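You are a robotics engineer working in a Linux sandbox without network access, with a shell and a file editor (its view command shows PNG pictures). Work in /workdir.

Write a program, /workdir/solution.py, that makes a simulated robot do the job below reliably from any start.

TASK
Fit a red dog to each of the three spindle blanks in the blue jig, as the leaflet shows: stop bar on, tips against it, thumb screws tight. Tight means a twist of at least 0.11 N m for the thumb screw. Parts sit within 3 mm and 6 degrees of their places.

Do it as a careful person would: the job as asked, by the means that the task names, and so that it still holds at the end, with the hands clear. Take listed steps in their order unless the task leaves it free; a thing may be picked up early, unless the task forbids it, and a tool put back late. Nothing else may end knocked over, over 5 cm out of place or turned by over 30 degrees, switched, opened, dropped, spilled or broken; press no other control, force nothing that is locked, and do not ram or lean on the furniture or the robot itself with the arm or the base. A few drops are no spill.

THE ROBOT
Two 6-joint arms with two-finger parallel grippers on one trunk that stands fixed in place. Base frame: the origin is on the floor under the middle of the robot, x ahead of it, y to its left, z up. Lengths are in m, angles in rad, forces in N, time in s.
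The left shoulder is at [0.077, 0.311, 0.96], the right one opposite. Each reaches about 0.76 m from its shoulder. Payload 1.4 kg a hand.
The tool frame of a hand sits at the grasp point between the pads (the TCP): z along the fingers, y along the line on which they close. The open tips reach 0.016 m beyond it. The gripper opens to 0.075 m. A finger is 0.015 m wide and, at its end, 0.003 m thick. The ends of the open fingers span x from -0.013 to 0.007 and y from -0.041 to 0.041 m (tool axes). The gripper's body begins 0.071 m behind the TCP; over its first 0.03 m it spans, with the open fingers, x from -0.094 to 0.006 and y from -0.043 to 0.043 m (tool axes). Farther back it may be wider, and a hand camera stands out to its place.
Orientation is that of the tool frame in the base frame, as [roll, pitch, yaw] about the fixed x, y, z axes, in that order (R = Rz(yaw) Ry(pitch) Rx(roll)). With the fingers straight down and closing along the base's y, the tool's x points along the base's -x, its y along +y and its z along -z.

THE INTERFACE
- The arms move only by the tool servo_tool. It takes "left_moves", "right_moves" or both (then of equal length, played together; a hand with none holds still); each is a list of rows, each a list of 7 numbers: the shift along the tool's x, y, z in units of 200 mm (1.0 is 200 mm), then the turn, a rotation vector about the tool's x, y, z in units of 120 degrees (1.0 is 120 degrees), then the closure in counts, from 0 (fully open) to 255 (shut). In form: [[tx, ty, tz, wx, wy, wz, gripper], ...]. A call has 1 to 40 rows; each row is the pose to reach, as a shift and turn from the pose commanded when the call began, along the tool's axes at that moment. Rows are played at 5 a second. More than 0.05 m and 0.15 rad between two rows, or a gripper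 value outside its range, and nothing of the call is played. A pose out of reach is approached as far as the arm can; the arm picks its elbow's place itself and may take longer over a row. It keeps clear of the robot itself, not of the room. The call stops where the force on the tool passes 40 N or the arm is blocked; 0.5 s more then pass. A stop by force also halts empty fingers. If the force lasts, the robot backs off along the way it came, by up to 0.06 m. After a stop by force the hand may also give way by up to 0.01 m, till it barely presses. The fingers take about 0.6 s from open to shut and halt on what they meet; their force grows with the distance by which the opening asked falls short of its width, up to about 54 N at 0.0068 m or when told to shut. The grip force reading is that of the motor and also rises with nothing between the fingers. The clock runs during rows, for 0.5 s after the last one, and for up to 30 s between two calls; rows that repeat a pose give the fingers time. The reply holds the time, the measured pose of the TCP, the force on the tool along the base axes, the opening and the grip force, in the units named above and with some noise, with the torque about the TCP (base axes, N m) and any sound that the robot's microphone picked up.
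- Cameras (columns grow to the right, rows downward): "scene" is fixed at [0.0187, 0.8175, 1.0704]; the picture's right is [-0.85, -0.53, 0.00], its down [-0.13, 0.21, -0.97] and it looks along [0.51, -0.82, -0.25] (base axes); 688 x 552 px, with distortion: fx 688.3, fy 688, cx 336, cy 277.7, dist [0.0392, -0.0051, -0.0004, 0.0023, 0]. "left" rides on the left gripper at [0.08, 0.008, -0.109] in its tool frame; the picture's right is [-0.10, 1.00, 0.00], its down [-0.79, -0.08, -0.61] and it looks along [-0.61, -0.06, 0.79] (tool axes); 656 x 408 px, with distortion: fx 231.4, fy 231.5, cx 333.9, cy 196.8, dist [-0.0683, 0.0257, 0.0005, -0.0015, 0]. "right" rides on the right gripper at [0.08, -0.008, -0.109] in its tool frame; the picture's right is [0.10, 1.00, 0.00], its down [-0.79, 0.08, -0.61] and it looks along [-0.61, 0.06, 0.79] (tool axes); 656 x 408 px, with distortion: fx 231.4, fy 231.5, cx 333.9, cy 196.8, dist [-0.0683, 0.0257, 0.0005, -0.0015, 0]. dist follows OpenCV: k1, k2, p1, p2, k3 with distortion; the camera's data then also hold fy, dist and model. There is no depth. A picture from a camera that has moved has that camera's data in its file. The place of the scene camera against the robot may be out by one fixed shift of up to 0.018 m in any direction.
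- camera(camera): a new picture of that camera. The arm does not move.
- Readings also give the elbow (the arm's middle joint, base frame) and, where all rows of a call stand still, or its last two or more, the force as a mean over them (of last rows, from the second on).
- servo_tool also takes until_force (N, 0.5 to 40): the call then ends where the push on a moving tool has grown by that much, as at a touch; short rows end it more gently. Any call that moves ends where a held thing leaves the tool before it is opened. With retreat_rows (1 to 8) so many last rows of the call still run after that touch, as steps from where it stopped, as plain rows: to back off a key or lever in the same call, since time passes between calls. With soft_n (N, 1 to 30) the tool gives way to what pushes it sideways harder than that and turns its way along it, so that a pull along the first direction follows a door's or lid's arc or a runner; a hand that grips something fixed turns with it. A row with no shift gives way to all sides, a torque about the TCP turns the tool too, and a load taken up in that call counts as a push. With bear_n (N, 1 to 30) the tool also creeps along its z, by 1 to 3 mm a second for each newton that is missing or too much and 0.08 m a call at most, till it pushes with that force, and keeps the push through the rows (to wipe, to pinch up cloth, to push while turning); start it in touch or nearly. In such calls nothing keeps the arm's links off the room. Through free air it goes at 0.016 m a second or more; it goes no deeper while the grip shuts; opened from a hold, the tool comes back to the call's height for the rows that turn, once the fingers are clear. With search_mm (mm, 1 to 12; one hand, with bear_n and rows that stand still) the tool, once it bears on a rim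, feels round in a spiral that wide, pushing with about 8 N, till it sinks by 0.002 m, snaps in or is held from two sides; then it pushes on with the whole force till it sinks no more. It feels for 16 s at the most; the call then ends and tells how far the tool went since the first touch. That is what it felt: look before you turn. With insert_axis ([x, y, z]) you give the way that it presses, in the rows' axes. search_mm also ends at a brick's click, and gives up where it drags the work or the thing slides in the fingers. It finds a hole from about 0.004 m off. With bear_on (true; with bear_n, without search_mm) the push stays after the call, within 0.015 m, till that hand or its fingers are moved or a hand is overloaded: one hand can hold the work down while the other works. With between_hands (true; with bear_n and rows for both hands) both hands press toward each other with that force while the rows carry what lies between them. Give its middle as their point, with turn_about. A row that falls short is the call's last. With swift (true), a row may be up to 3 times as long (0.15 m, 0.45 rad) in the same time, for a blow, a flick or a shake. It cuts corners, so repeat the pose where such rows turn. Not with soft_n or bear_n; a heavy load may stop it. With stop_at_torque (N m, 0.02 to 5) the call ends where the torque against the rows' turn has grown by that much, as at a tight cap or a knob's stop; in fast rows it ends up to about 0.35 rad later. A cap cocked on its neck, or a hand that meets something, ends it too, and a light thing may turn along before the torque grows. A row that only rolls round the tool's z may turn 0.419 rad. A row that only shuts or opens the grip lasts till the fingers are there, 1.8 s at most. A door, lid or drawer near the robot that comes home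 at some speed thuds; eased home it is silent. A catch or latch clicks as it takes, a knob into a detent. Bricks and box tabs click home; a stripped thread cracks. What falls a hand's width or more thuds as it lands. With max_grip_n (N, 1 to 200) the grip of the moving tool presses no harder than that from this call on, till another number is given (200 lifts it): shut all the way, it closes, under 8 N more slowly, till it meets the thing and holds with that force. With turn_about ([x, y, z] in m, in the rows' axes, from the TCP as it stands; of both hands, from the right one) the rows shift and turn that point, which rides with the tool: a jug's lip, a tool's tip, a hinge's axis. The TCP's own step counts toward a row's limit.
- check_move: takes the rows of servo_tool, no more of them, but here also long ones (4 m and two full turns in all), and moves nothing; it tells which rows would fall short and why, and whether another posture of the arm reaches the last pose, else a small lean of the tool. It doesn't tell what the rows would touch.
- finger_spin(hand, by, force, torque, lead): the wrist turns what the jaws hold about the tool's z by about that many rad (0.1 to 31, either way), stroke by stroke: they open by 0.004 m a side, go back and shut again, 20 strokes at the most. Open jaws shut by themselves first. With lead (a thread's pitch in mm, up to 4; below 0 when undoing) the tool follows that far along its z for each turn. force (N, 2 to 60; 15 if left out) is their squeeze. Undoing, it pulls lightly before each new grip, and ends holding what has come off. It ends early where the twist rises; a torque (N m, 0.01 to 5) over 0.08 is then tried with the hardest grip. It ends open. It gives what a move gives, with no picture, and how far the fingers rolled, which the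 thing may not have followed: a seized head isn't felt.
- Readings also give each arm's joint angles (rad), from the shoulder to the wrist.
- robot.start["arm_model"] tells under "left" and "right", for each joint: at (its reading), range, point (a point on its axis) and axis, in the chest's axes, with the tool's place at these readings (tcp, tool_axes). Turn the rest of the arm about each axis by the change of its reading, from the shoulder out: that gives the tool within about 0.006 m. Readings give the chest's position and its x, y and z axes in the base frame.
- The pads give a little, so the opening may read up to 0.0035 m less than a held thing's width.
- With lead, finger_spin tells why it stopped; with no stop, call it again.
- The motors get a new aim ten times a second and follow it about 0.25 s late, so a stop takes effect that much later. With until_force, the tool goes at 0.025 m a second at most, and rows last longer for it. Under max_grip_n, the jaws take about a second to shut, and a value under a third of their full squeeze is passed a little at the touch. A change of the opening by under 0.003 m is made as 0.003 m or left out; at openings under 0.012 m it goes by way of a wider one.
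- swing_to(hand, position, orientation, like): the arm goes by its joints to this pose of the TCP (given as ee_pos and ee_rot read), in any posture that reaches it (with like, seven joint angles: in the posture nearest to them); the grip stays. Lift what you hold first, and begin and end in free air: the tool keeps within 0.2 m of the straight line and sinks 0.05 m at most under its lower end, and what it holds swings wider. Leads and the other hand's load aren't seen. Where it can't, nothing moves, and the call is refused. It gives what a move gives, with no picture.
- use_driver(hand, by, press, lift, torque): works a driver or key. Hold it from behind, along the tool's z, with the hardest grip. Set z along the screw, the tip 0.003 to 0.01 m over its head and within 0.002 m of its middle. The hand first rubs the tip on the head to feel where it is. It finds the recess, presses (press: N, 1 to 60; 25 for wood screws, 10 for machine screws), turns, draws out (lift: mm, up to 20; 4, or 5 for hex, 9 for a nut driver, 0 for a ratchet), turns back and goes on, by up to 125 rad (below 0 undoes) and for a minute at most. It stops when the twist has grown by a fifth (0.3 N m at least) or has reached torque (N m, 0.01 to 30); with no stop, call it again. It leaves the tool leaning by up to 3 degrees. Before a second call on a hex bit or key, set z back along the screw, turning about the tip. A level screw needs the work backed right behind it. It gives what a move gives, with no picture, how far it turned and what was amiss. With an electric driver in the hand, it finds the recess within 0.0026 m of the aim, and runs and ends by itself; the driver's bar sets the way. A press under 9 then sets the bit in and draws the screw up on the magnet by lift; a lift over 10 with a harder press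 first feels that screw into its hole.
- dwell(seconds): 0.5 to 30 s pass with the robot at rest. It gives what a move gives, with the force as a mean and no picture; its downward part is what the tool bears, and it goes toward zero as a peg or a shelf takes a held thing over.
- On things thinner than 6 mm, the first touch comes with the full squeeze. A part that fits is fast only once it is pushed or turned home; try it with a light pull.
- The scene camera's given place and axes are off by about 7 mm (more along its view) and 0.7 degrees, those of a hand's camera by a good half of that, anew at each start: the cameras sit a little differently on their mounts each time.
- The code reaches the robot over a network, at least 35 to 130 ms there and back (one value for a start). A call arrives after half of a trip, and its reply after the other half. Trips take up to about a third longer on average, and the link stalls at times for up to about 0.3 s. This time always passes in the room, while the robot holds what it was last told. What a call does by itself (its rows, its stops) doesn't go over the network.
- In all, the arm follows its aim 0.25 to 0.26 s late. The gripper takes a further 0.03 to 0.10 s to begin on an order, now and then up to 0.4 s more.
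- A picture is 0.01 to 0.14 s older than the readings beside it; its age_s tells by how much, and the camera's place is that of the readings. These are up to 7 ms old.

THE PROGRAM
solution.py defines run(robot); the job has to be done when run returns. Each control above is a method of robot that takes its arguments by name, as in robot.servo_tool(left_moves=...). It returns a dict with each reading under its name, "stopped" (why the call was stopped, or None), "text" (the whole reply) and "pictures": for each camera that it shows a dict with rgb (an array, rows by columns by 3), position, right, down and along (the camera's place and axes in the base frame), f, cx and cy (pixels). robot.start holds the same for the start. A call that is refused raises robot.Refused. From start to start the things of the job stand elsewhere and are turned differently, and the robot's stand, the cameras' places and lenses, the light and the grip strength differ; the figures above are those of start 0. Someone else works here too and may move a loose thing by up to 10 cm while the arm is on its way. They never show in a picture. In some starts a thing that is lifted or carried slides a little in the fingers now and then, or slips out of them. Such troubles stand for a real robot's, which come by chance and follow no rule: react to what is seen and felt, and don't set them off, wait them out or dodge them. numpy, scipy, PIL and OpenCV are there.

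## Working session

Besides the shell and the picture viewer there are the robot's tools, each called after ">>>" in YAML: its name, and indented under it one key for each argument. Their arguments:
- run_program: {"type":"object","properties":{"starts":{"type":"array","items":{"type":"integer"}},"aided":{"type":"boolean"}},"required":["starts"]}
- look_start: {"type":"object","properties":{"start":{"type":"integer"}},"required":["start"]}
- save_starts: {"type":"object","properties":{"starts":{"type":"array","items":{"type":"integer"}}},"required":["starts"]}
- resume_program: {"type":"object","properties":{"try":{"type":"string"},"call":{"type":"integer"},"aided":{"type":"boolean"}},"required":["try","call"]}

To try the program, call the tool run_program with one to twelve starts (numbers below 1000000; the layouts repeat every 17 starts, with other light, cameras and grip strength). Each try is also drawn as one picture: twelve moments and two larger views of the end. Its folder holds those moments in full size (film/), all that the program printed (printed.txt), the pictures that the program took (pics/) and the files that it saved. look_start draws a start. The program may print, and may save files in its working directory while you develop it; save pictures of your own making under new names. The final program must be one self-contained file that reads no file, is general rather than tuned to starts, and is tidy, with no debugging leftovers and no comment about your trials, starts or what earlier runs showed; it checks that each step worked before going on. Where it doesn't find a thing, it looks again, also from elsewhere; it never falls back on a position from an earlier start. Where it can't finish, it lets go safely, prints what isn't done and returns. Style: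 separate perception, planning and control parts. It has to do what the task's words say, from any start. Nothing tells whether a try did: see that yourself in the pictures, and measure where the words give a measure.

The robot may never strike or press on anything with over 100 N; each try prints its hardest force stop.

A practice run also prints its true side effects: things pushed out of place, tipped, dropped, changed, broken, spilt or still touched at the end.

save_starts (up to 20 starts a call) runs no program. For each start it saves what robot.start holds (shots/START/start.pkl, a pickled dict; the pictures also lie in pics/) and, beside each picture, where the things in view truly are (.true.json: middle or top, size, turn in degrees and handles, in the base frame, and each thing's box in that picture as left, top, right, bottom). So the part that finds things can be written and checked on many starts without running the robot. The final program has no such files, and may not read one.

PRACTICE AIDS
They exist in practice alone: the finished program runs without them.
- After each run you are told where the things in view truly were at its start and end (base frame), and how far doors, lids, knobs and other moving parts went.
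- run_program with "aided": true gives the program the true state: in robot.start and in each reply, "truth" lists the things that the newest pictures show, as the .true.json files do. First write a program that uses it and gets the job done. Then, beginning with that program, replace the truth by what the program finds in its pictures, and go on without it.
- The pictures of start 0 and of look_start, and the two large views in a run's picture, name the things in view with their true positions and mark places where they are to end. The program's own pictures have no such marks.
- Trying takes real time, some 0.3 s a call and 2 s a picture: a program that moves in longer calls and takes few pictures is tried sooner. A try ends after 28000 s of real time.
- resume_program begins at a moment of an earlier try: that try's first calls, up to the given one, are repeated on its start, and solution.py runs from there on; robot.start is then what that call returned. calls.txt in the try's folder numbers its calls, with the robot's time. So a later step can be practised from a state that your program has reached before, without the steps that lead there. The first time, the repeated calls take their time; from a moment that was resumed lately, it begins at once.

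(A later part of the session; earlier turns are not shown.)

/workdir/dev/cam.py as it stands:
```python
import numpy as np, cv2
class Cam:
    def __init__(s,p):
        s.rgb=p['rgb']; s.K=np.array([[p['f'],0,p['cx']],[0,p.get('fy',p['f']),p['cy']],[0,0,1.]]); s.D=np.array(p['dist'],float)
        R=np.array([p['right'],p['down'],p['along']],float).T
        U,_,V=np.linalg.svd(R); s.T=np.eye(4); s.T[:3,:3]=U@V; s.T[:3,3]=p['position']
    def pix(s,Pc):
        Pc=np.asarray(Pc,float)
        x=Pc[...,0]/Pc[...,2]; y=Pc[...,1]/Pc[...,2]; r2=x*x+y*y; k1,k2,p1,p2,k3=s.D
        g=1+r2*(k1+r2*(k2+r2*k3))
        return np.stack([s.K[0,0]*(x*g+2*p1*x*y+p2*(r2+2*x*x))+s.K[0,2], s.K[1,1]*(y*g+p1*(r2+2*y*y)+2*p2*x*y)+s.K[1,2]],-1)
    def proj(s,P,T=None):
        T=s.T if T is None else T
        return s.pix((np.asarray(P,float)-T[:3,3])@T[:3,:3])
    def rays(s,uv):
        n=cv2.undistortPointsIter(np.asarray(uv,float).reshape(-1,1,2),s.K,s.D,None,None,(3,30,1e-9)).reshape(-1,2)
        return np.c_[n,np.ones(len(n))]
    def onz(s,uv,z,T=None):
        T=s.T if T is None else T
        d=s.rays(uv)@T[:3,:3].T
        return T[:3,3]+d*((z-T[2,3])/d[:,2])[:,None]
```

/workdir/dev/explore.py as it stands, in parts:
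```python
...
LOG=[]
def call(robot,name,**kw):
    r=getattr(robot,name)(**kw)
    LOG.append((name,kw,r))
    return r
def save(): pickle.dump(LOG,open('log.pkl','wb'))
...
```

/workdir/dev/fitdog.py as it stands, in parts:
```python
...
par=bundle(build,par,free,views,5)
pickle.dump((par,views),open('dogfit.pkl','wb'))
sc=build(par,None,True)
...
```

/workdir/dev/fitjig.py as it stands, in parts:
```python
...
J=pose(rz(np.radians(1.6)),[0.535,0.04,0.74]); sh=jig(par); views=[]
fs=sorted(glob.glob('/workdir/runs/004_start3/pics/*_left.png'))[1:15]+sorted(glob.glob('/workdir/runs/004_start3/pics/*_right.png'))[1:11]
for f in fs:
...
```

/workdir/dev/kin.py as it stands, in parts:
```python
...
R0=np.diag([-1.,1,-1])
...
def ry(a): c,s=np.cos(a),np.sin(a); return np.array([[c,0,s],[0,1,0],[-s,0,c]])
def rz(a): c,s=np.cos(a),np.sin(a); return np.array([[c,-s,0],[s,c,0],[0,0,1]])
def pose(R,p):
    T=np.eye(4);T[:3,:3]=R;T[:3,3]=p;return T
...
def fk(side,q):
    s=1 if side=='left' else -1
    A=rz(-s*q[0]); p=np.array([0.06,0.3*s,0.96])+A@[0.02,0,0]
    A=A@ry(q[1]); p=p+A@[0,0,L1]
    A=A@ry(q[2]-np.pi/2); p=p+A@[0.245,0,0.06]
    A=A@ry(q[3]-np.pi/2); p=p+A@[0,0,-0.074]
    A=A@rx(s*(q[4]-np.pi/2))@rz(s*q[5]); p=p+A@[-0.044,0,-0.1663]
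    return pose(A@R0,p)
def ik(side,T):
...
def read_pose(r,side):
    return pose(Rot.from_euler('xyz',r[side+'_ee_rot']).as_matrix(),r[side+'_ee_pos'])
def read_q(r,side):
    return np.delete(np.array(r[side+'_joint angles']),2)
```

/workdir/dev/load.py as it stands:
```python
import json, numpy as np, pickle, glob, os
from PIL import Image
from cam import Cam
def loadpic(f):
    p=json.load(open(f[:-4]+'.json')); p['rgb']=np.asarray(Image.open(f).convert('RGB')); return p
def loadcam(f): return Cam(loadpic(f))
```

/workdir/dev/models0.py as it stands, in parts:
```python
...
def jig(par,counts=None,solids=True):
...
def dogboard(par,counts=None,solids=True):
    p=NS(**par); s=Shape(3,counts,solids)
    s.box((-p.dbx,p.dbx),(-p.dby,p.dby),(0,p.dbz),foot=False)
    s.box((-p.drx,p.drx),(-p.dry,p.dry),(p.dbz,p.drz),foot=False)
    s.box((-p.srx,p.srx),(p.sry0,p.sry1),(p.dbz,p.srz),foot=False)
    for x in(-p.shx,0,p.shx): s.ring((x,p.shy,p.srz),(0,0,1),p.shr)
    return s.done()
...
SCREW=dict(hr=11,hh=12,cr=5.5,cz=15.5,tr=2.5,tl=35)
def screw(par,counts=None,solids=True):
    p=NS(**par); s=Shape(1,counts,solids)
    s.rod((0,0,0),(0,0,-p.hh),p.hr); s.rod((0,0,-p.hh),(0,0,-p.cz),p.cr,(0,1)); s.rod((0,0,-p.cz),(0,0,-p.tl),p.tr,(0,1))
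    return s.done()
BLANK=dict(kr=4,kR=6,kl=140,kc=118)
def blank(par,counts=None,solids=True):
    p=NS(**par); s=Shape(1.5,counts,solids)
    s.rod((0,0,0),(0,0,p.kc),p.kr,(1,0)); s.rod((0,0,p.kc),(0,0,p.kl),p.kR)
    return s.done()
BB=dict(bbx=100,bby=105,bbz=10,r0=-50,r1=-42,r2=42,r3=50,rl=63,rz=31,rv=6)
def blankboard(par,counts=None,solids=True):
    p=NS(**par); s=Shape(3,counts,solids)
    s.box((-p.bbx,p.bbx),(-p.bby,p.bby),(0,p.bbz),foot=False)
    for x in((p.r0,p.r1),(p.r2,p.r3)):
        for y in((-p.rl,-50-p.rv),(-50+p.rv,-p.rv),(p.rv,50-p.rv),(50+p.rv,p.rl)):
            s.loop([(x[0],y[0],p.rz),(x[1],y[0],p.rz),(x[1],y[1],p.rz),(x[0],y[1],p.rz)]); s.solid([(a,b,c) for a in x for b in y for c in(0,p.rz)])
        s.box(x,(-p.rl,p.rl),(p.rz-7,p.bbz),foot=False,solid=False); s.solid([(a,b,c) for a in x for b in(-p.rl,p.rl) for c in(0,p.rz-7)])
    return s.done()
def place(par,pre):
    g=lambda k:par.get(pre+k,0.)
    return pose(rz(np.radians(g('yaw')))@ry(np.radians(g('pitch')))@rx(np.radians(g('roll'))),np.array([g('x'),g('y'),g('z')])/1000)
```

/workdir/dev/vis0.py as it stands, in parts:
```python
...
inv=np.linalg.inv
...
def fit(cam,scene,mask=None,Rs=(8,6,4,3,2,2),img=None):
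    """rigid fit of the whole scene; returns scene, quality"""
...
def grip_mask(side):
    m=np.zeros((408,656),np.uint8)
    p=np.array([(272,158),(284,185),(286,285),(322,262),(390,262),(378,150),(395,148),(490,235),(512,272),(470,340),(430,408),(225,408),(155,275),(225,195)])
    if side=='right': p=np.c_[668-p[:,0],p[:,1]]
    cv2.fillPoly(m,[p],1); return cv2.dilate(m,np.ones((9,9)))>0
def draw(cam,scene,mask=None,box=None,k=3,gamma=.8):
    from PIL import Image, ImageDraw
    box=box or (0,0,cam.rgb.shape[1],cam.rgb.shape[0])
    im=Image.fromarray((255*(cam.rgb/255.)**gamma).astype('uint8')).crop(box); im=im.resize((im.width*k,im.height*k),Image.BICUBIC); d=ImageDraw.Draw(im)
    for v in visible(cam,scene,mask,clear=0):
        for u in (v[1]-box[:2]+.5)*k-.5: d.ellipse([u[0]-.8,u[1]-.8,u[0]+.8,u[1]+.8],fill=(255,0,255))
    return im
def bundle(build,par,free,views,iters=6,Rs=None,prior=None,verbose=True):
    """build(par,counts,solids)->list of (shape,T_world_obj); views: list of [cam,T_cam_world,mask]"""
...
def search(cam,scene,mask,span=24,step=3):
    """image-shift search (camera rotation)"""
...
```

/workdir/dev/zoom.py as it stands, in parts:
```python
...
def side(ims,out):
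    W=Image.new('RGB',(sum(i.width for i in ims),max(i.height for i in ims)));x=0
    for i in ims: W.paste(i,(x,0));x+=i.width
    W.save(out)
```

View /workdir/pics/a.png

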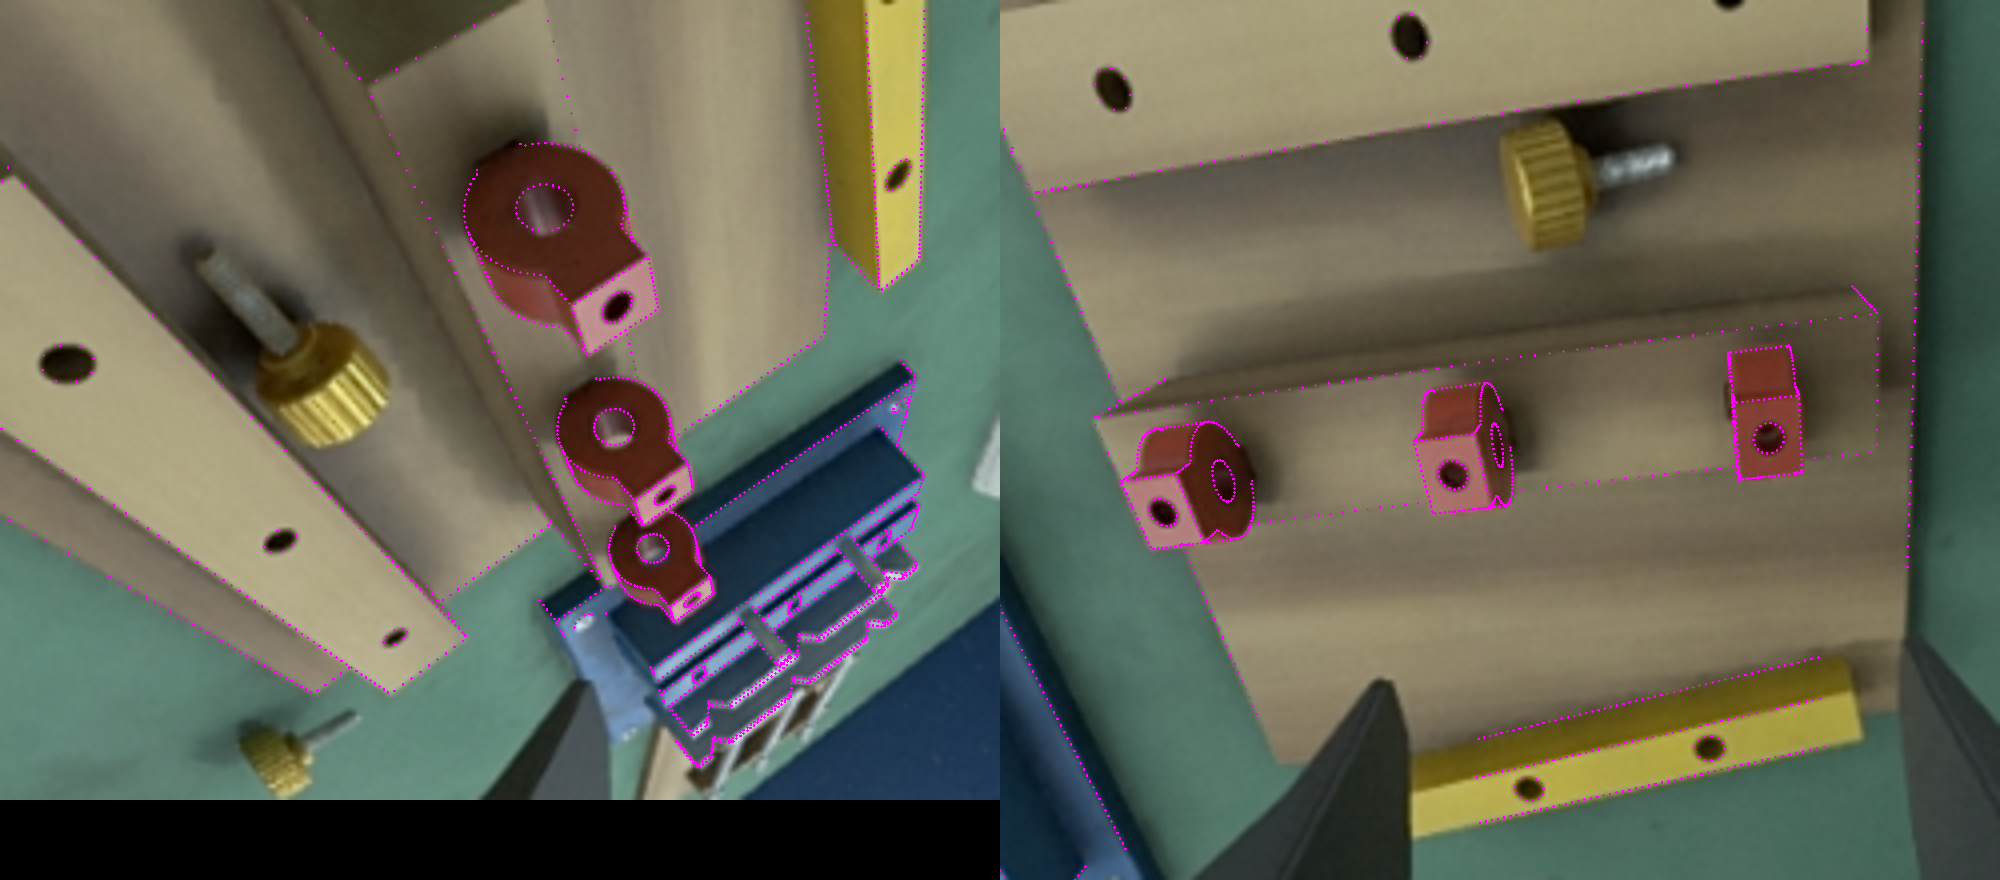

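```bash
cd /workdir; cat >> dev/models0.py <<'E'
JIG=dict(sp=55,zb=11.6,zs=47,zp=44,zpin=72.5,ypin=26,xpin=27.5,hl=74.9,hl2=74.9,yp0=18.1,yp1=33.7,ys0=-11.05,ys1=11.05,y10=-23.85,y11=-30.1,y20=-85.9,y21=-92.15,hp=71.1,zv=59.7,bx=94.4,by0=51.3,by1=-127.5,bo=9.25,sx=3.33,sy=6.28,vw=6.94,vd=7.1,rpin=4,rtop=2.5,ch=1.6,rb=4.36,zbolt=2.4)
DB=dict(dbx=100,dby=105,dbz=10,drx=85,dry=14,drz=46,srx=85,sry0=-84,sry1=-56,srz=32,shx=60,shy=-70,shr=3.4)
DOG=dict(gt=5.9,gr=12.1,gb=4.3,gw=7.05,gh=16.4,gs=2.8,gtw=3,gtt=6,gl=45)
BAR=dict(aw=8,al=70,ah=11,ay=27.5,ar=4.27)
E
cat > dev/fitblank.py <<'E'
from load import *; from models0 import *; from zoom import side
par={**JIG,**BB,**BLANK}
def put(pre,**k): par.update({pre+a:b for a,b in k.items()})
put('J',x=539,y=37.7,z=740,yaw=-.3); put('B',x=555.3,y=-241,z=740,yaw=-104)
for i in range(3): put('K%d'%i,x=-70,y=50*(i-1),z=30,pitch=90)
def build(p,c,s):
    c=iter(c or [None]*20); B=place(p,'B'); o=[(blankboard(p,next(c),s),B)]
    o+=[(blank(p,next(c),s),B@place(p,'K%d'%i)) for i in range(3)]
    return o+[(jig(p,next(c),s),place(p,'J'))]
views=[]
for f in sorted(glob.glob('/workdir/runs/004_start3/pics/*_right.png'))[1:]:
    c=loadcam(f); m=grip_mask('right'); sc=[(sh,inv(c.T)@M) for sh,M in build(par,None,True)]
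    best=max((fit(c,s,m) for s in search(c,sc,m,39)[:4]),key=lambda r:r[1])
    if best[1]>.2: c.name=f; views.append([c,best[0][0][1]@inv(place(par,'B')),m])
par=bundle(build,par,['Bx','By','Byaw','r0','r1','r2','r3','rl','kc'],views,6,[8,8,6,4,3,3])
par=bundle(build,par,['Bx','By','Byaw','Bz','r0','r1','r2','r3','rl','kc','rz','rv','kr','kR','kl']+['K%d%s'%(i,a) for i in range(3) for a in 'xyz'],views,5)
pickle.dump((par,views),open('blankfit.pkl','wb'))
sc=build(par,None,True)
ims=[draw(views[i][0],[(sh,views[i][1]@M) for sh,M in sc],views[i][2],box,4) for i,box in((10,(270,0,500,200)),)]
# screws
par2,views=pickle.load(open('dogfit.pkl','rb')); par2.update(SCREW); par=par2
put('S0',x=353-17.5*np.cos(np.radians(0)),y=122,z=751.6,pitch=-90,yaw=-5); put('S1',x=422,y=275-16.4,z=758.6+6,pitch=-70,yaw=92)
def build(p,c,s):
    c=iter(c or [None]*20); B=place(p,'B')
    return [(dogboard(p,next(c),s),B),(jig(p,next(c),s),place(p,'J')),(screw(p,next(c),s),place(p,'S0')),(screw(p,next(c),s),place(p,'S1'))]
fr=['S%d%s'%(i,a) for i in range(2) for a in('x','y','z','pitch','yaw')]
par=bundle(build,par,fr,views,7,[8,8,6,6,4,3,3]); par=bundle(build,par,fr+list(SCREW),views,4)
sc=build(par,None,True)
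ims+=[draw(views[i][0],[(sh,views[i][1]@M) for sh,M in sc],views[i][2],box,6) for i,box in((18,(150,40,230,130)),(19,(110,10,200,90)))]
side(ims,'/workdir/pics/a.png')
E
cd dev; time python3 fitblank.py
```

```text
Bx=552.64(0.03) By=-242.07(0.02) Byaw=-104.35(0.01) r0=-54.43(0.02) r1=-46.37(0.03) r2=37.88(0.03) r3=46.32(0.05) rl=65.38(0.04) kc=114.29(0.04)
inl [0.87 0.76 0.86 0.86 0.86 0.9  0.77 0.89 0.94 0.81 0.61 0.5  0.4  0.5
 0.66 0.66 0.48 0.4 ]
Bx=552.73(0.04) By=-242.05(0.02) Byaw=-104.37(0.01) Bz=739.54(0.03) r0=-54.53(0.03) r1=-46.38(0.03) r2=38.04(0.03) r3=46.43(0.06) rl=65.82(0.04) kc=113.52(0.05) rz=31.38(0.03) rv=6.41(0.06) kr=3.63(0.01) kR=5.07(0.02) kl=137.90(0.05) K0x=-69.04(0.05) K0y=-49.99(0.03) K0z=29.88(0.04) K1x=-69.33(0.04) K1y=0.72(0.03) K1z=29.63(0.04) K2x=-69.38(0.04) K2y=51.05(0.04) K2z=29.38(0.04)
inl [0.89 0.81 0.88 0.86 0.87 0.89 0.78 0.87 0.93 0.79 0.73 0.63 0.56 0.62
 0.59 0.64 0.54 0.51]
S0x=335.05(0.02) S0y=126.45(0.03) S0z=751.81(0.04) S0pitch=-89.53(0.10) S0yaw=-10.63(0.07) S1x=422.21(0.02) S1y=260.31(0.02) S1z=765.22(0.03) S1pitch=-68.61(0.08) S1yaw=97.70(0.07)
inl [0.85 0.84 0.84 0.86 0.83 0.84 0.88 0.91 0.94 0.85 0.79 0.85 0.85 0.89
 0.8  0.82 0.81 0.75 0.74 0.8  0.85 0.81 0.8  0.78 0.78 0.77]
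S0x=335.15(0.02) S0y=126.56(0.03) S0z=752.11(0.04) S0pitch=-88.61(0.10) S0yaw=-11.16(0.08) S1x=422.13(0.02) S1y=260.36(0.02) S1z=765.27(0.03) S1pitch=-68.21(0.09) S1yaw=97.47(0.07) hr=10.80(0.01) hh=11.05(0.02) cr=5.19(0.04) cz=15.47(0.03) tr=2.57(0.02) tl=34.32(0.05)
inl [0.86 0.86 0.84 0.85 0.84 0.84 0.88 0.91 0.94 0.88 0.78 0.87 0.87 0.9
 0.82 0.83 0.86 0.77 0.8  0.84 0.87 0.82 0.81 0.83 0.8  0.8 ]
real	0m23.064s
user	0m23.004s
sys	0m0.184s
```

View /workdir/pics/a.png

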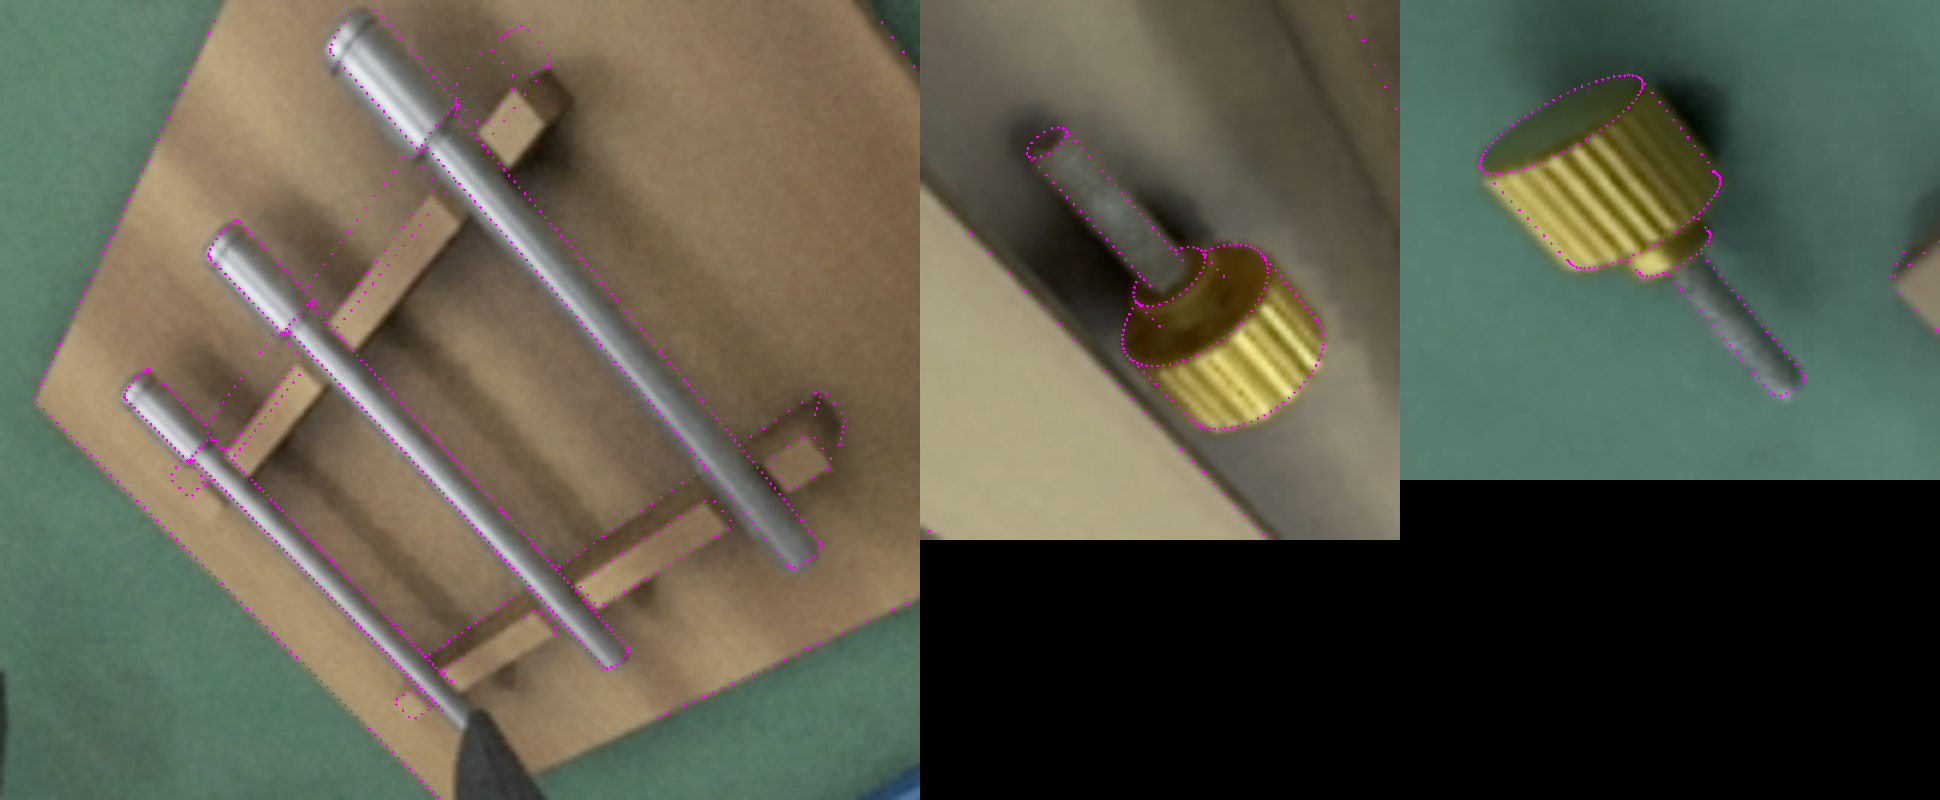

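```bash
cd /workdir/dev; cat >> models0.py <<'E'
BB=dict(bbx=100,bby=105,bbz=10,r0=-54,r1=-46,r2=26,r3=34,rl=65,rz=31,rv=6.4)
SCREW=dict(hr=10.9,hh=11,cr=5.2,cz=15.4,tr=2.5,tl=34.6)
BLANK=dict(kr=4,kR=5.8,kl=140,kc=115)
E
sed -i '/^# screws/,$d' fitblank.py; python3 fitblank.py | tail -3
cat > kinerr.py <<'E'
from load import *; from models0 import *; from kin import *
from scipy.optimize import least_squares
np.set_printoptions(precision=2,suppress=True,linewidth=170)
L=pickle.load(open('/workdir/runs/004_start3/log.pkl','rb'))
def data(side,views):
    out=[]; last=None
    for n,kw,r in L:
        if n=='dwell': last=r
        if n=='camera' and kw['camera']==side:
            p=r['pictures'][side]
            for c,T,m in views:
                if np.allclose(c.T[:3,3],p['position'],atol=2e-4): out.append((ik(side,read_pose(last,side)),inv(read_pose(last,side))@c.T,inv(T),last))
    return out
for side,f in(('left','dogfit.pkl'),('right','blankfit.pkl')):
    D=data(side,pickle.load(open(f,'rb'))[1]); C=D[0][1]; print(side,len(D)); print(C.round(4).tolist())
    def feats(q):
        a=q[1]; b=q[1]+q[2]-np.pi/2; c=b+q[3]-np.pi/2
        return np.sin(a),np.cos(b),np.sin(c)
    def pred(x,q):
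        s1,c2,s3=feats(q); dq=x[:6].copy(); 
        dq[1]+=x[18]*s1+x[19]*c2; dq[2]+=x[20]*c2+x[22]*s3; dq[3]+=x[21]*s3; dq[4]+=x[23]*np.cos(q[4])
        dq+=x[24:30]*(q-[0,.8,1.2,1.2,1.57,0])
        return pose(Rot.from_rotvec(x[6:9]).as_matrix(),np.zeros(3))@pose(np.eye(3),x[9:12])@fk(side,q+dq)@C@pose(Rot.from_rotvec(x[12:15]).as_matrix(),x[15:18])
    def err(x):
        o=[]
        for q,_,T,_ in D:
            P=pred(x,q)@inv(C); T=T@inv(C); o.append(np.r_[(T[:3,3]-P[:3,3])*1000,np.degrees(Rot.from_matrix(T[:3,:3]@P[:3,:3].T).as_rotvec())])
        return np.array(o)
    for name,sd in (('none',[1e-6]*30),('offsets',[.05]*6+[.003]*3+[.002]*3+[.007]*3+[.004]*3+[1e-6]*12),('sag',[.05]*6+[.003]*3+[.002]*3+[.007]*3+[.004]*3+[.05]*6+[1e-6]*6),('gain',[.05]*6+[.003]*3+[.002]*3+[.007]*3+[.004]*3+[.05]*12)):
        sd=np.array(sd); s=least_squares(lambda y:np.r_[(err(y*sd)*[2,2,2,5,5,5]).ravel(),y],np.zeros(30)); x=s.x*sd
        print(name,'rms',np.sqrt((err(x)**2).mean(0))); print('   dq',np.degrees(x[:6]),'cam',np.degrees(x[12:15]),x[15:18]*1000,'sag',np.degrees(x[18:24]),np.degrees(x[24:]))
    print(err(x)[:14])
E
python3 kinerr.py
```

```text
Bx=552.91(0.04) By=-242.10(0.02) Byaw=-104.32(0.01) Bz=739.44(0.03) r0=-54.54(0.02) r1=-46.34(0.02) r2=29.87(0.03) r3=38.06(0.03) rl=66.05(0.03) kc=113.69(0.04) rz=31.44(0.03) rv=6.88(0.03) kr=3.64(0.01) kR=5.68(0.02) kl=138.19(0.05) K0x=-69.46(0.05) K0y=-50.51(0.02) K0z=30.02(0.03) K1x=-69.26(0.04) K1y=0.22(0.03) K1z=29.58(0.03) K2x=-69.22(0.04) K2y=50.49(0.04) K2z=29.50(0.04)
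inl [0.89 0.81 0.87 0.88 0.89 0.91 0.78 0.88 0.94 0.79 0.68 0.89 0.78 0.53
 0.66 0.7  0.43 0.66]
left 26
[[-0.0977, -0.7876, -0.6084, 0.08], [0.9952, -0.0777, -0.0592, 0.008], [-0.0006, -0.6113, 0.7914, -0.1094], [0.0, 0.0, 0.0, 1.0]]
none rms [4.47 6.25 5.39 1.34 0.46 1.72]
   dq [ 0.  0.  0. -0.  0. -0.] cam [-0. -0.  0.] [0. 0. 0.] sag [ 0.  0.  0.  0.  0. -0.] [ 0.  0. -0.  0.  0. -0.]
offsets rms [0.55 0.89 0.43 0.22 0.17 0.13]
   dq [ 0.16  0.62  0.14  0.05  0.36 -1.59] cam [-0.15  0.05  0.04] [1.48 3.18 7.52] sag [ 0. -0. -0. -0. -0.  0.] [-0.  0. -0. -0. -0. -0.]
sag rms [0.55 0.91 0.37 0.19 0.11 0.13]
   dq [ 0.09  0.86 -0.21  0.1   0.38 -1.67] cam [-0.18  0.05  0.05] [1.4  2.48 8.34] sag [ 0.36 -0.58  0.29 -0.44 -0.14  0.23] [ 0. -0.  0.  0.  0. -0.]
gain rms [0.51 0.87 0.34 0.18 0.11 0.12]
   dq [ 0.07  0.85 -0.59  0.21  0.38 -1.67] cam [-0.17  0.04  0.04] [1.39 2.41 8.36] sag [ 0.61 -0.81  0.63 -0.62 -0.13  4.89] [ 0.04 -0.02  0.15  0.15  4.4  -0.01]
[[-0.57 -1.21 -0.    0.12 -0.08 -0.13]
 [-0.64 -1.05 -0.16  0.16 -0.14 -0.15]
 [-0.47 -0.33 -0.13  0.15 -0.06 -0.1 ]
 [ 0.67  1.48 -0.66  0.3  -0.    0.11]
 [-0.02  0.37  0.35  0.02 -0.07  0.14]
 [ 0.31  0.46 -0.57  0.05  0.07  0.18]
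 [ 0.25 -0.86 -0.25  0.12  0.08 -0.1 ]
 [ 0.77  1.19 -0.05  0.27 -0.18  0.23]
 [ 0.26  0.11  0.54 -0.03 -0.14  0.09]
 [-0.68 -0.4   0.11  0.22 -0.09 -0.05]
 [-0.67 -0.31 -0.44  0.19 -0.05 -0.07]
 [ 0.42  1.17  0.53  0.11 -0.17  0.18]
 [-0.99 -0.46 -0.55  0.21  0.03 -0.16]
 [ 1.2   1.04  0.35  0.22 -0.12  0.11]]
right 18
[[0.0976, -0.788, -0.6079, 0.08], [0.9952, 0.0772, 0.0597, -0.0081], [-0.0, -0.6108, 0.7918, -0.1097], [0.0, 0.0, 0.0, 1.0]]
none rms [5.98 7.46 3.69 1.51 2.52 3.75]
   dq [-0.  0.  0.  0.  0.  0.] cam [0. 0. 0.] [ 0. -0. -0.] sag [ 0.  0.  0. -0. -0.  0.] [-0. -0.  0. -0. -0. -0.]
offsets rms [1.45 2.03 0.81 0.19 0.46 0.26]
   dq [-0.37  0.06 -0.27  1.67 -0.49  4.32] cam [0.06 0.25 0.23] [ 2.56  0.95 -5.72] sag [ 0.  0.  0. -0. -0.  0.] [-0. -0. -0. -0. -0.  0.]
sag rms [1.31 1.98 0.7  0.12 0.48 0.24]
   dq [-0.49  0.39 -1.59  1.29 -0.42  4.23] cam [-0.03  0.27  0.25] [ 2.55  0.16 -4.49] sag [-0.3   0.06  1.55 -0.16 -0.81  0.44] [-0. -0. -0. -0. -0.  0.]
gain rms [1.28 1.92 0.67 0.13 0.47 0.24]
   dq [-0.4  -0.78 -0.45  1.08 -0.41  4.24] cam [-0.04  0.26  0.24] [ 2.49  0.32 -4.67] sag [ 1.27  0.26  0.3   0.33 -0.8   3.47] [-0.12 -1.85 -0.79 -0.57  2.79  0.04]
[[ 0.06 -0.22  0.45 -0.05 -0.31  0.14]
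 [-0.71  0.9   0.24 -0.06 -0.18 -0.11]
 [-0.35  0.43  0.71  0.11 -0.23  0.14]
 [ 0.11  1.07 -0.47 -0.02 -0.    0.17]
 [-0.67 -0.52 -0.34 -0.06  0.02  0.13]
 [ 0.83 -0.37 -0.38  0.15  0.17 -0.09]
 [-1.04 -0.66 -0.84  0.06 -0.23 -0.43]
 [-0.17 -2.17 -0.11  0.16 -0.06 -0.29]
 [-0.56 -0.13 -0.72  0.03 -0.42  0.19]
 [ 0.19 -1.15 -0.54 -0.09  0.04 -0.42]
 [ 1.14 -0.06  0.17 -0.14  0.12  0.16]
 [-1.17  0.21 -0.25  0.08  0.06  0.11]
 [-0.03 -1.99  0.1   0.1   0.17 -0.18]
 [-0.95 -1.15  1.61  0.06 -0.57 -0.24]]
```

```bash
cd /workdir; cat >> dev/explore.py <<'E'
inv=np.linalg.inv
class Arm:
    def __init__(s,robot,side): s.robot=robot; s.side=side; s.cmd=read_pose(robot.start,side); s.grip=0; s.r=robot.start
    def swing(s,T): s.r=swing(s.robot,s.side,T); s.cmd=T; return s.r
    def rows(s,Ts,grip=None,**kw):
        if grip is not None: s.grip=grip
        rows=[]
        for T in Ts:
            D=inv(s.cmd)@T; rows.append([*(D[:3,3]/0.2),*(Rot.from_matrix(D[:3,:3]).as_rotvec()/np.radians(120)),s.grip])
        s.r=call(s.robot,'servo_tool',**{s.side+'_moves':[[float(x) for x in r] for r in rows]},**kw); s.cmd=Ts[-1]; return s.r
    def q(s): return ik(s.side,read_pose(s.r,s.side))
    def pic(s): return call(s.robot,'camera',camera=s.side)
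E
cat > solution.py <<'E'
import sys; sys.path.insert(0,'/workdir/dev')
from explore import *
np.set_printoptions(precision=1,suppress=True,linewidth=150)
def run(robot):
    LOG.append(('start',{},robot.start))
    L=Arm(robot,'left'); Rr=Arm(robot,'right'); home=Rr.cmd
    for A,y in((L,0.5),(Rr,-0.5)):
        A.swing(pose(ry(np.radians(15))@rz(np.sign(y)*1.2)@R0,[0.33,y,0.86]))
        for g in(0,50,100,150,200,230,255,200,100,0):
            r=A.rows([A.cmd]*3,g); print(g,r[A.side+'_finger_gap'],r[A.side+'_grip_force']); A.pic()
    T0=pose(ry(np.radians(-20))@rz(-0.6)@R0,[0.5,0.05,0.88]); L.swing(T0); q0=ik('left',T0)
    rec=[]
    for j in range(6):
        for k in [1,2,3,4,5,6,5,4,3,2,1,0,-1,-2,-3,-4,-3,-2,-1,0]:
            q=q0.copy(); q[j]+=k*0.005; L.rows([fk('left',q)]); rec.append((j,q,L.q(),L.r['clock'],L.r['left_force']))
        print(j,'cmd',np.array([r[1][j]-q0[j] for r in rec[-20:]])*1000); print('  got',np.array([r[2][j]-q0[j] for r in rec[-20:]])*1000); print('  others',(L.q()-q0)*1000)
    r=call(robot,'dwell',seconds=5); L.r=r; print('after dwell',(L.q()-q0)*1000)
    pickle.dump(rec,open('rec.pkl','wb'))
    # right camera looks at the left hand
    T=pose(rz(-1.2)@R0,[0.36,0.06,0.88]); L.swing(T); L.rows([T]*3,150)
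    for yaw in(-1.2,0.2):
      T=pose(rz(yaw)@R0,[0.36,0.06,0.88]); L.swing(T)
      for tl,yw in((55,1.3),(60,1.9)):
        R=rz(yw)@ry(-np.radians(tl))@R0; d=R@[-0.35,0,0.94]; cam=np.array([0.37,0.05,0.9])-0.23*d
        try: Rr.swing(pose(R,cam-R@[0.08,0,-0.109])); call(robot,'dwell',seconds=0.6); Rr.pic()
        except robot.Refused as e: print(e)
    save()
E
```

```text
(no output)
```

>>> run_program:
  starts: [12]

```text
start 12: the program ran to its end; ended at 142 s after 176 calls; force stops 0; side effects: none; picture: runs/005_start12/film.png
truly, at the start (base frame, m): stop bar middle [0.658, 0.179, 0.761], turned 49.0 degrees; carrier dog middle [0.55, 0.235, 0.784], turned -90.0 degrees; spindle blank middle [0.444, -0.319, 0.77], turned 176.0 degrees; carrier dog middle [0.55, 0.175, 0.784], turned -90.0 degrees; spindle blank middle [0.493, -0.309, 0.77], turned 102.0 degrees; carrier dog middle [0.55, 0.115, 0.784], turned -90.0 degrees; spindle blank middle [0.542, -0.298, 0.77], turned 28.0 degrees; thumb screw middle [0.462, 0.308, 0.751], turned -12.0 degrees; thumb screw middle [0.406, 0.212, 0.751], turned -170.0 degrees; thumb screw middle [0.427, 0.134, 0.751], turned 114.0 degrees; blank board middle [0.493, -0.309, 0.755], turned -78.0 degrees; dog board middle [0.55, 0.175, 0.763], turned -90.0 degrees
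truly, at the end (base frame, m): stop bar middle [0.658, 0.179, 0.761], turned 49.0 degrees; carrier dog middle [0.55, 0.235, 0.784], turned -90.0 degrees; spindle blank middle [0.444, -0.319, 0.77], turned 176.0 degrees; carrier dog middle [0.55, 0.175, 0.784], turned -90.0 degrees; spindle blank middle [0.493, -0.309, 0.77], turned 102.0 degrees; carrier dog middle [0.55, 0.115, 0.784], turned -90.0 degrees; spindle blank middle [0.542, -0.298, 0.77], turned 28.0 degrees; thumb screw middle [0.462, 0.308, 0.751], turned -12.0 degrees; thumb screw middle [0.406, 0.212, 0.751], turned -170.0 degrees; thumb screw middle [0.427, 0.134, 0.751], turned 114.0 degrees; dog board middle [0.55, 0.175, 0.763], turned -90.0 degrees; blank board middle [0.493, -0.309, 0.755], turned -78.0 degrees
0 0.0752 0.1
50 0.06 0.0
100 0.046 0.0
150 0.0312 0.1
200 0.016 0.0
230 0.008 0.1
255 0.0 45.4
200 0.016 0.1
100 0.046 0.1
0 0.0752 0.1
0 0.0752 0.0
50 0.06 0.1
100 0.046 0.0
150 0.0312 0.1
200 0.016 0.3
230 0.008 0.1
255 0.0 45.7
200 0.016 0.0
100 0.046 0.0
0 0.0752 0.0
0 cmd [  5.  10.  15.  20.  25.  30.  25.  20.  15.  10.   5.   0.  -5. -10. -15. -20. -15. -10.  -5.   0.]
  got [  4.9   6.7  12.3  17.1  22.2  27.3  24.6  21.5  16.7  11.9   8.8   3.4  -2.3  -7.3 -12.4 -17.4 -15.7 -12.8 -10.5  -3.9]
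  others [-3.9 -4.7  9.2 -4.5 -1.4 -1.2]
1 cmd [  5.  10.  15.  20.  25.  30.  25.  20.  15.  10.   5.   0.  -5. -10. -15. -20. -15. -10.  -5.   0.]
  got [-3.5 -0.1  2.2  4.7 15.6 16.7 18.6 17.1 19.2 16.7 19.8 11.7 13.5 10.5 10.4  0.3 -2.8 -5.4 -3.9 -3.4]
  others [-0.7 -3.4  4.1  2.1  1.7 -1.1]
2 cmd [  5.  10.  15.  20.  25.  30.  25.  20.  15.  10.   5.   0.  -5. -10. -15. -20. -15. -10.  -5.   0.]
  got [  4.4  14.2  14.7  12.7  12.8  32.5  25.9  23.9  17.9  10.5   3.5   6.2 -13.9 -13.1 -18.  -21.1 -25.7 -23.3  -1.   -3.7]
  others [-1.1  0.8 -3.7  0.8 -0.6 -1.3]
3 cmd [  5.  10.  15.  20.  25.  30.  25.  20.  15.  10.   5.   0.  -5. -10. -15. -20. -15. -10.  -5.   0.]
  got [  5.7   6.9   5.5  18.   24.   21.6  20.3  21.6  21.    9.8   6.    9.   -5.7  -6.4  -8.9 -25.4 -16.4  -8.7 -12.8  -0.2]
  others [-1.6  1.1  3.9 -0.2 -2.4 -1.9]
4 cmd [  5.  10.  15.  20.  25.  30.  25.  20.  15.  10.   5.   0.  -5. -10. -15. -20. -15. -10.  -5.   0.]
  got [ -0.9   2.5   8.2   8.9  16.6  29.1  25.8  26.1  19.4  12.3  12.1   4.2   1.4  -2.7  -7.5 -13.4 -13.2 -11.5 -10.3  -4.8]
  others [ 0.1  3.3 -4.6 -0.6 -4.8 -2.1]
5 cmd [  5.  10.  15.  20.  25.  30.  25.  20.  15.  10.   5.   0.  -5. -10. -15. -20. -15. -10.  -5.   0.]
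  got [  2.1   6.    6.9   7.3  18.7  22.3  21.4  21.2  16.7  16.7  13.9  13.1  -1.7  -1.7  -7.5 -12.4 -12.1 -10.8 -10.4  -4.6]
  others [ 1.7  1.1  7.3 -6.2  1.7 -4.6]
after dwell [ 1.7  2.3  5.7 -4.   1.5 -5.5]
it found no way there; nothing moved
it found no way there; nothing moved
```

```bash
cd /workdir/dev; python3 - <<'E'
from load import *; from kin import *
np.set_printoptions(precision=1,suppress=True,linewidth=170)
L=pickle.load(open('/workdir/runs/005_start12/log.pkl','rb')); rec=pickle.load(open('/workdir/runs/005_start12/rec.pkl','rb'))
S=[r for n,kw,r in L if n=='servo_tool'][20:140]
q0=rec[19][1]; print(q0*1000)
for j in (1,2,3,4):
    print('joint',j)
    for i in range(j*20,j*20+20):
        r=S[i]; T=read_pose(r,'left'); C=fk('left',rec[i][1])
        print((rec[i][1][j]-q0[j])*1000//1,(read_q(r,'left')-q0)*1000,(T[:3,3]-C[:3,3])*1000,Rot.from_matrix(T[:3,:3]@C[:3,:3].T).as_rotvec()*1000,r['left_force'],r['clock']) if j in(1,3) else None
E
```

```text
[ 582.5  894.8  938.8 1013.  1760.1  -45.7]
joint 1
5.0 [-4.5 -4.8  5.2  1.  -2.1 -1.3] [0.1 2.1 2.5] [-2.5 -0.4  2.1] [-2.3, 1.7, -1.0] 48.4
10.0 [-1.5 -0.8  3.2  1.   0.9 -1.3] [0.3 1.2 4.1] [-1.  -5.2  1.2] [-3.7, 2.7, -0.1] 49.3
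15.0 [-4.5  2.2  3.2  1.  -1.1 -1.3] [0.9 1.8 5.3] [-4.1 -6.7  2.7] [0.3, -0.1, -0.4] 50.1
20.0 [-3.5  2.2 10.2 -8.   0.9 -1.3] [1.3 0.8 5.6] [ -6.9 -10.9   0.7] [0.4, -0.4, 1.2] 50.8
25.0 [-1.5 16.2 -4.8  6.   0.9 -1.3] [0.8 0.3 5.4] [-3.7 -6.9  0.7] [0.3, 0.1, 0.0] 51.6
30.0 [-1.5 18.2  0.2 -1.   0.9 -1.3] [1.5 0.3 6.2] [ -6.5 -11.1   0.7] [-0.3, -0.7, 0.5] 52.4
25.0 [-1.5 20.2 -3.8  3.   0.9 -1.3] [0.9 0.5 3.6] [-2.5 -5.3  0.7] [-2.2, 1.0, -0.5] 53.1
20.0 [-1.5 20.2 -4.8  1.   0.9 -1.3] [1.1 0.4 1.8] [-2.1 -4.4  0.7] [-0.5, 0.2, 0.2] 53.9
15.0 [-1.5 18.2 -4.8  3.   0.9 -1.3] [ 0.7  0.8 -0.5] [1.8 1.4 0.7] [-0.5, 1.2, -0.3] 54.7
10.0 [-1.5 18.2  2.2 -4.   0.9 -1.3] [ 0.4  0.9 -3.9] [4.9 2.8 0.2] [2.2, 0.2, -0.6] 55.5
5.0 [-1.5 18.2 -6.8  8.   0.9 -1.3] [-0.3  1.5 -4.8] [ 8.5 11.4  0.7] [-0.8, 0.5, -0.9] 56.2
0.0 [-3.5 13.2  3.2 -4.  -1.1 -1.3] [-0.1  1.9 -7. ] [7.1 9.9 0.7] [-0.6, 0.9, 0.2] 57.0
-6.0 [-3.5 11.2  2.2  1.  -1.1 -1.3] [-0.9  2.6 -8.3] [12.2 17.3  2.7] [1.7, -1.4, 0.1] 57.8
-11.0 [-4.5 11.2 -8.8  6.  -1.1 -1.3] [ 0.2  2.2 -7.7] [10.2 15.   2.7] [3.1, -2.1, 0.0] 58.8
-16.0 [-1.5 11.2 -8.8  6.   0.9 -1.3] [ -0.6   1.7 -10.2] [13.  19.2  0.7] [0.0, 0.7, -1.2] 59.5
-21.0 [-1.5  0.2 -6.8  3.   0.9 -1.3] [ 0.   1.4 -8. ] [10.  13.9  1. ] [1.7, -0.7, 0.0] 60.3
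-16.0 [-1.5 -4.8  7.2 -6.   0.9 -1.3] [-0.3  1.3 -6.9] [7.3 9.7 1. ] [2.7, -1.0, 0.6] 61.1
-11.0 [-1.5 -4.8  7.2 -4.   0.9 -1.3] [-0.4  1.5 -4.5] [5.9 5.8 0.3] [0.8, -0.7, 0.5] 61.9
-6.0 [-1.5 -2.8  3.2  3.   0.9 -1.3] [-0.8  2.  -2. ] [4.5 6.8 0.7] [-0.8, 0.1, 0.5] 62.6
0.0 [-1.5 -2.8  3.2  3.   0.9 -1.3] [-0.7  1.3  0.5] [3.3 1.5 0.2] [-0.9, -0.4, -0.6] 63.4
joint 2
joint 3
4.0 [-1.5  2.2 -1.8 10.  -1.1 -1.3] [-0.5  0.6 -0.6] [ 0.4  3.6 -1.9] [-3.2, 2.6, -0.6] 80.3
10.0 [-1.5  0.2 -1.8 10.  -1.1 -1.3] [0.6 0.3 0.1] [-0.8 -1.7 -1.3] [0.2, -0.6, -0.5] 81.1
14.0 [-1.5  0.2  2.2  6.  -1.1 -1.3] [ 1.3 -0.1 -0.8] [-2.3 -4.2 -1.3] [1.9, -1.2, 0.8] 81.9
20.0 [-1.5  0.2 -1.8 20.  -1.1 -1.3] [ 0.5  0.8 -0. ] [-1.4 -0.   0.1] [-0.7, 0.3, -0.3] 82.7
24.0 [-1.5  0.2  3.2 22.  -1.1 -1.3] [ 0.6  0.5 -1.1] [ 0.   1.5 -0.8] [1.4, -0.1, 0.8] 83.8
30.0 [-1.5  0.2  7.2 20.  -1.1 -1.3] [ 0.9 -0.2 -2.1] [-1.6 -1.1 -0.8] [1.3, -1.0, -0.5] 84.6
24.0 [-1.5  2.2  7.2 20.  -1.1 -1.3] [-0.3  0.3 -2.5] [ 1.2  3.1 -0.8] [-0.9, 0.8, 0.0] 85.4
20.0 [-1.5  0.2  5.2 20.  -1.1 -1.3] [-1.1  1.2 -2.3] [ 3.9  7.3 -0.8] [-0.6, 0.1, 0.2] 86.2
14.0 [-1.5  2.2 -3.8 22.  -1.1 -1.3] [-0.5  0.9  0.5] [ 1.4  4.2 -1.9] [-1.2, 1.8, 0.0] 86.9
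10.0 [-1.5  0.2  0.2 12.  -1.1 -1.3] [-0.2  0.4 -0.6] [ 1.6  1.5 -1.3] [-0.3, -0.5, 0.0] 87.7
4.0 [-1.5  0.2  0.2  5.  -1.1 -1.3] [ 0.3  0.7 -0.7] [ 1.4  1.7 -0.3] [0.0, -1.2, -0.2] 88.6
0.0 [-1.5  2.2 -9.8 10.  -1.1 -1.3] [0.2 0.5 1.4] [ 1.2  1.8 -1.3] [-3.1, 1.6, -0.8] 89.3
-5.0 [-1.5  0.2  2.2 -8.  -1.1 -1.3] [ 0.4  0.4 -0.8] [ 0.4  1.1 -1.3] [1.7, -0.3, 0.3] 90.1
-11.0 [-1.5  2.2  2.2 -8.  -1.1 -1.3] [-0.5  1.1 -1.2] [ 3.2  5.3 -1.3] [-0.2, 1.0, 2.3] 90.9
-16.0 [-1.5  2.2  2.2 -9.  -1.1 -1.3] [-1.3  1.4 -1.3] [ 4.7  7.9 -1.3] [-0.6, 0.4, 0.1] 91.7
-21.0 [  0.5   0.2   9.2 -25.   -1.1  -1.3] [-1.   0.6 -2.3] [ 1.6  4.  -1.3] [-1.6, 1.3, -1.2] 92.5
-16.0 [ -1.5   0.2   5.2 -16.   -1.1  -1.3] [-0.4  1.3 -1.5] [1.8 3.8 0.7] [-1.3, 1.2, 0.4] 93.3
-11.0 [ -1.5   0.2   3.2 -11.   -1.1  -1.3] [-0.1  0.5 -0.9] [ 1.4  2.9 -1.3] [-1.5, 0.6, -1.2] 94.1
-5.0 [ -1.5   0.2   3.2 -11.   -1.1  -1.3] [ 0.9 -0.1 -0.6] [-2.5 -2.9 -1.3] [0.2, -0.2, 0.2] 94.9
0.0 [-1.5  0.2  5.2 -1.  -2.1 -1.3] [-0.6  1.  -1.7] [ 1.4  5.4 -0.9] [-1.3, 1.1, -0.2] 95.6
joint 4
```

```bash
cd /workdir; cat > solution.py <<'E'
import sys; sys.path.insert(0,'/workdir/dev')
from explore import *
np.set_printoptions(precision=1,suppress=True,linewidth=150)
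def run(robot):
    LOG.append(('start',{},robot.start))
    L=Arm(robot,'left')
    T0=pose(ry(np.radians(-20))@rz(-0.6)@R0,[0.5,0.05,0.88]); L.swing(T0); q0=ik('left',T0)
    def show(tag):
        T=read_pose(L.r,'left'); print(tag,'cmd',(L.cmd[:3,3]-T0[:3,3])*1000,'got',(T[:3,3]-T0[:3,3])*1000,Rot.from_matrix(T[:3,:3]@T0[:3,:3].T).as_rotvec()*1000,'dq',(read_q(L.r,'left')-ik('left',L.cmd))*1000,L.r['left_force'])
    def dwell(s=0.5): L.r=call(robot,'dwell',seconds=s); show('dwell')
    show('swing')
    for i in range(5): dwell()
    for i in range(4): L.rows([T0]); show('zero')
    for i in range(1,7):
        L.rows([pose(T0[:3,:3],T0[:3,3]+[0,0,-0.002*i])]); show('z'); dwell()
    for i in range(1,7):
        L.rows([pose(T0[:3,:3],T0[:3,3]+[0.001*i,0,-0.012])]*4); show('x')
    for k in range(2):
      for sgn in(-1,1):
        a=L.cmd.copy(); L.rows([pose(a[:3,:3],a[:3,3]+[0,0,sgn*0.001*i]) for i in range(1,31)]); show('slow'); dwell()
    save()
E
```

```text
(no output)
```

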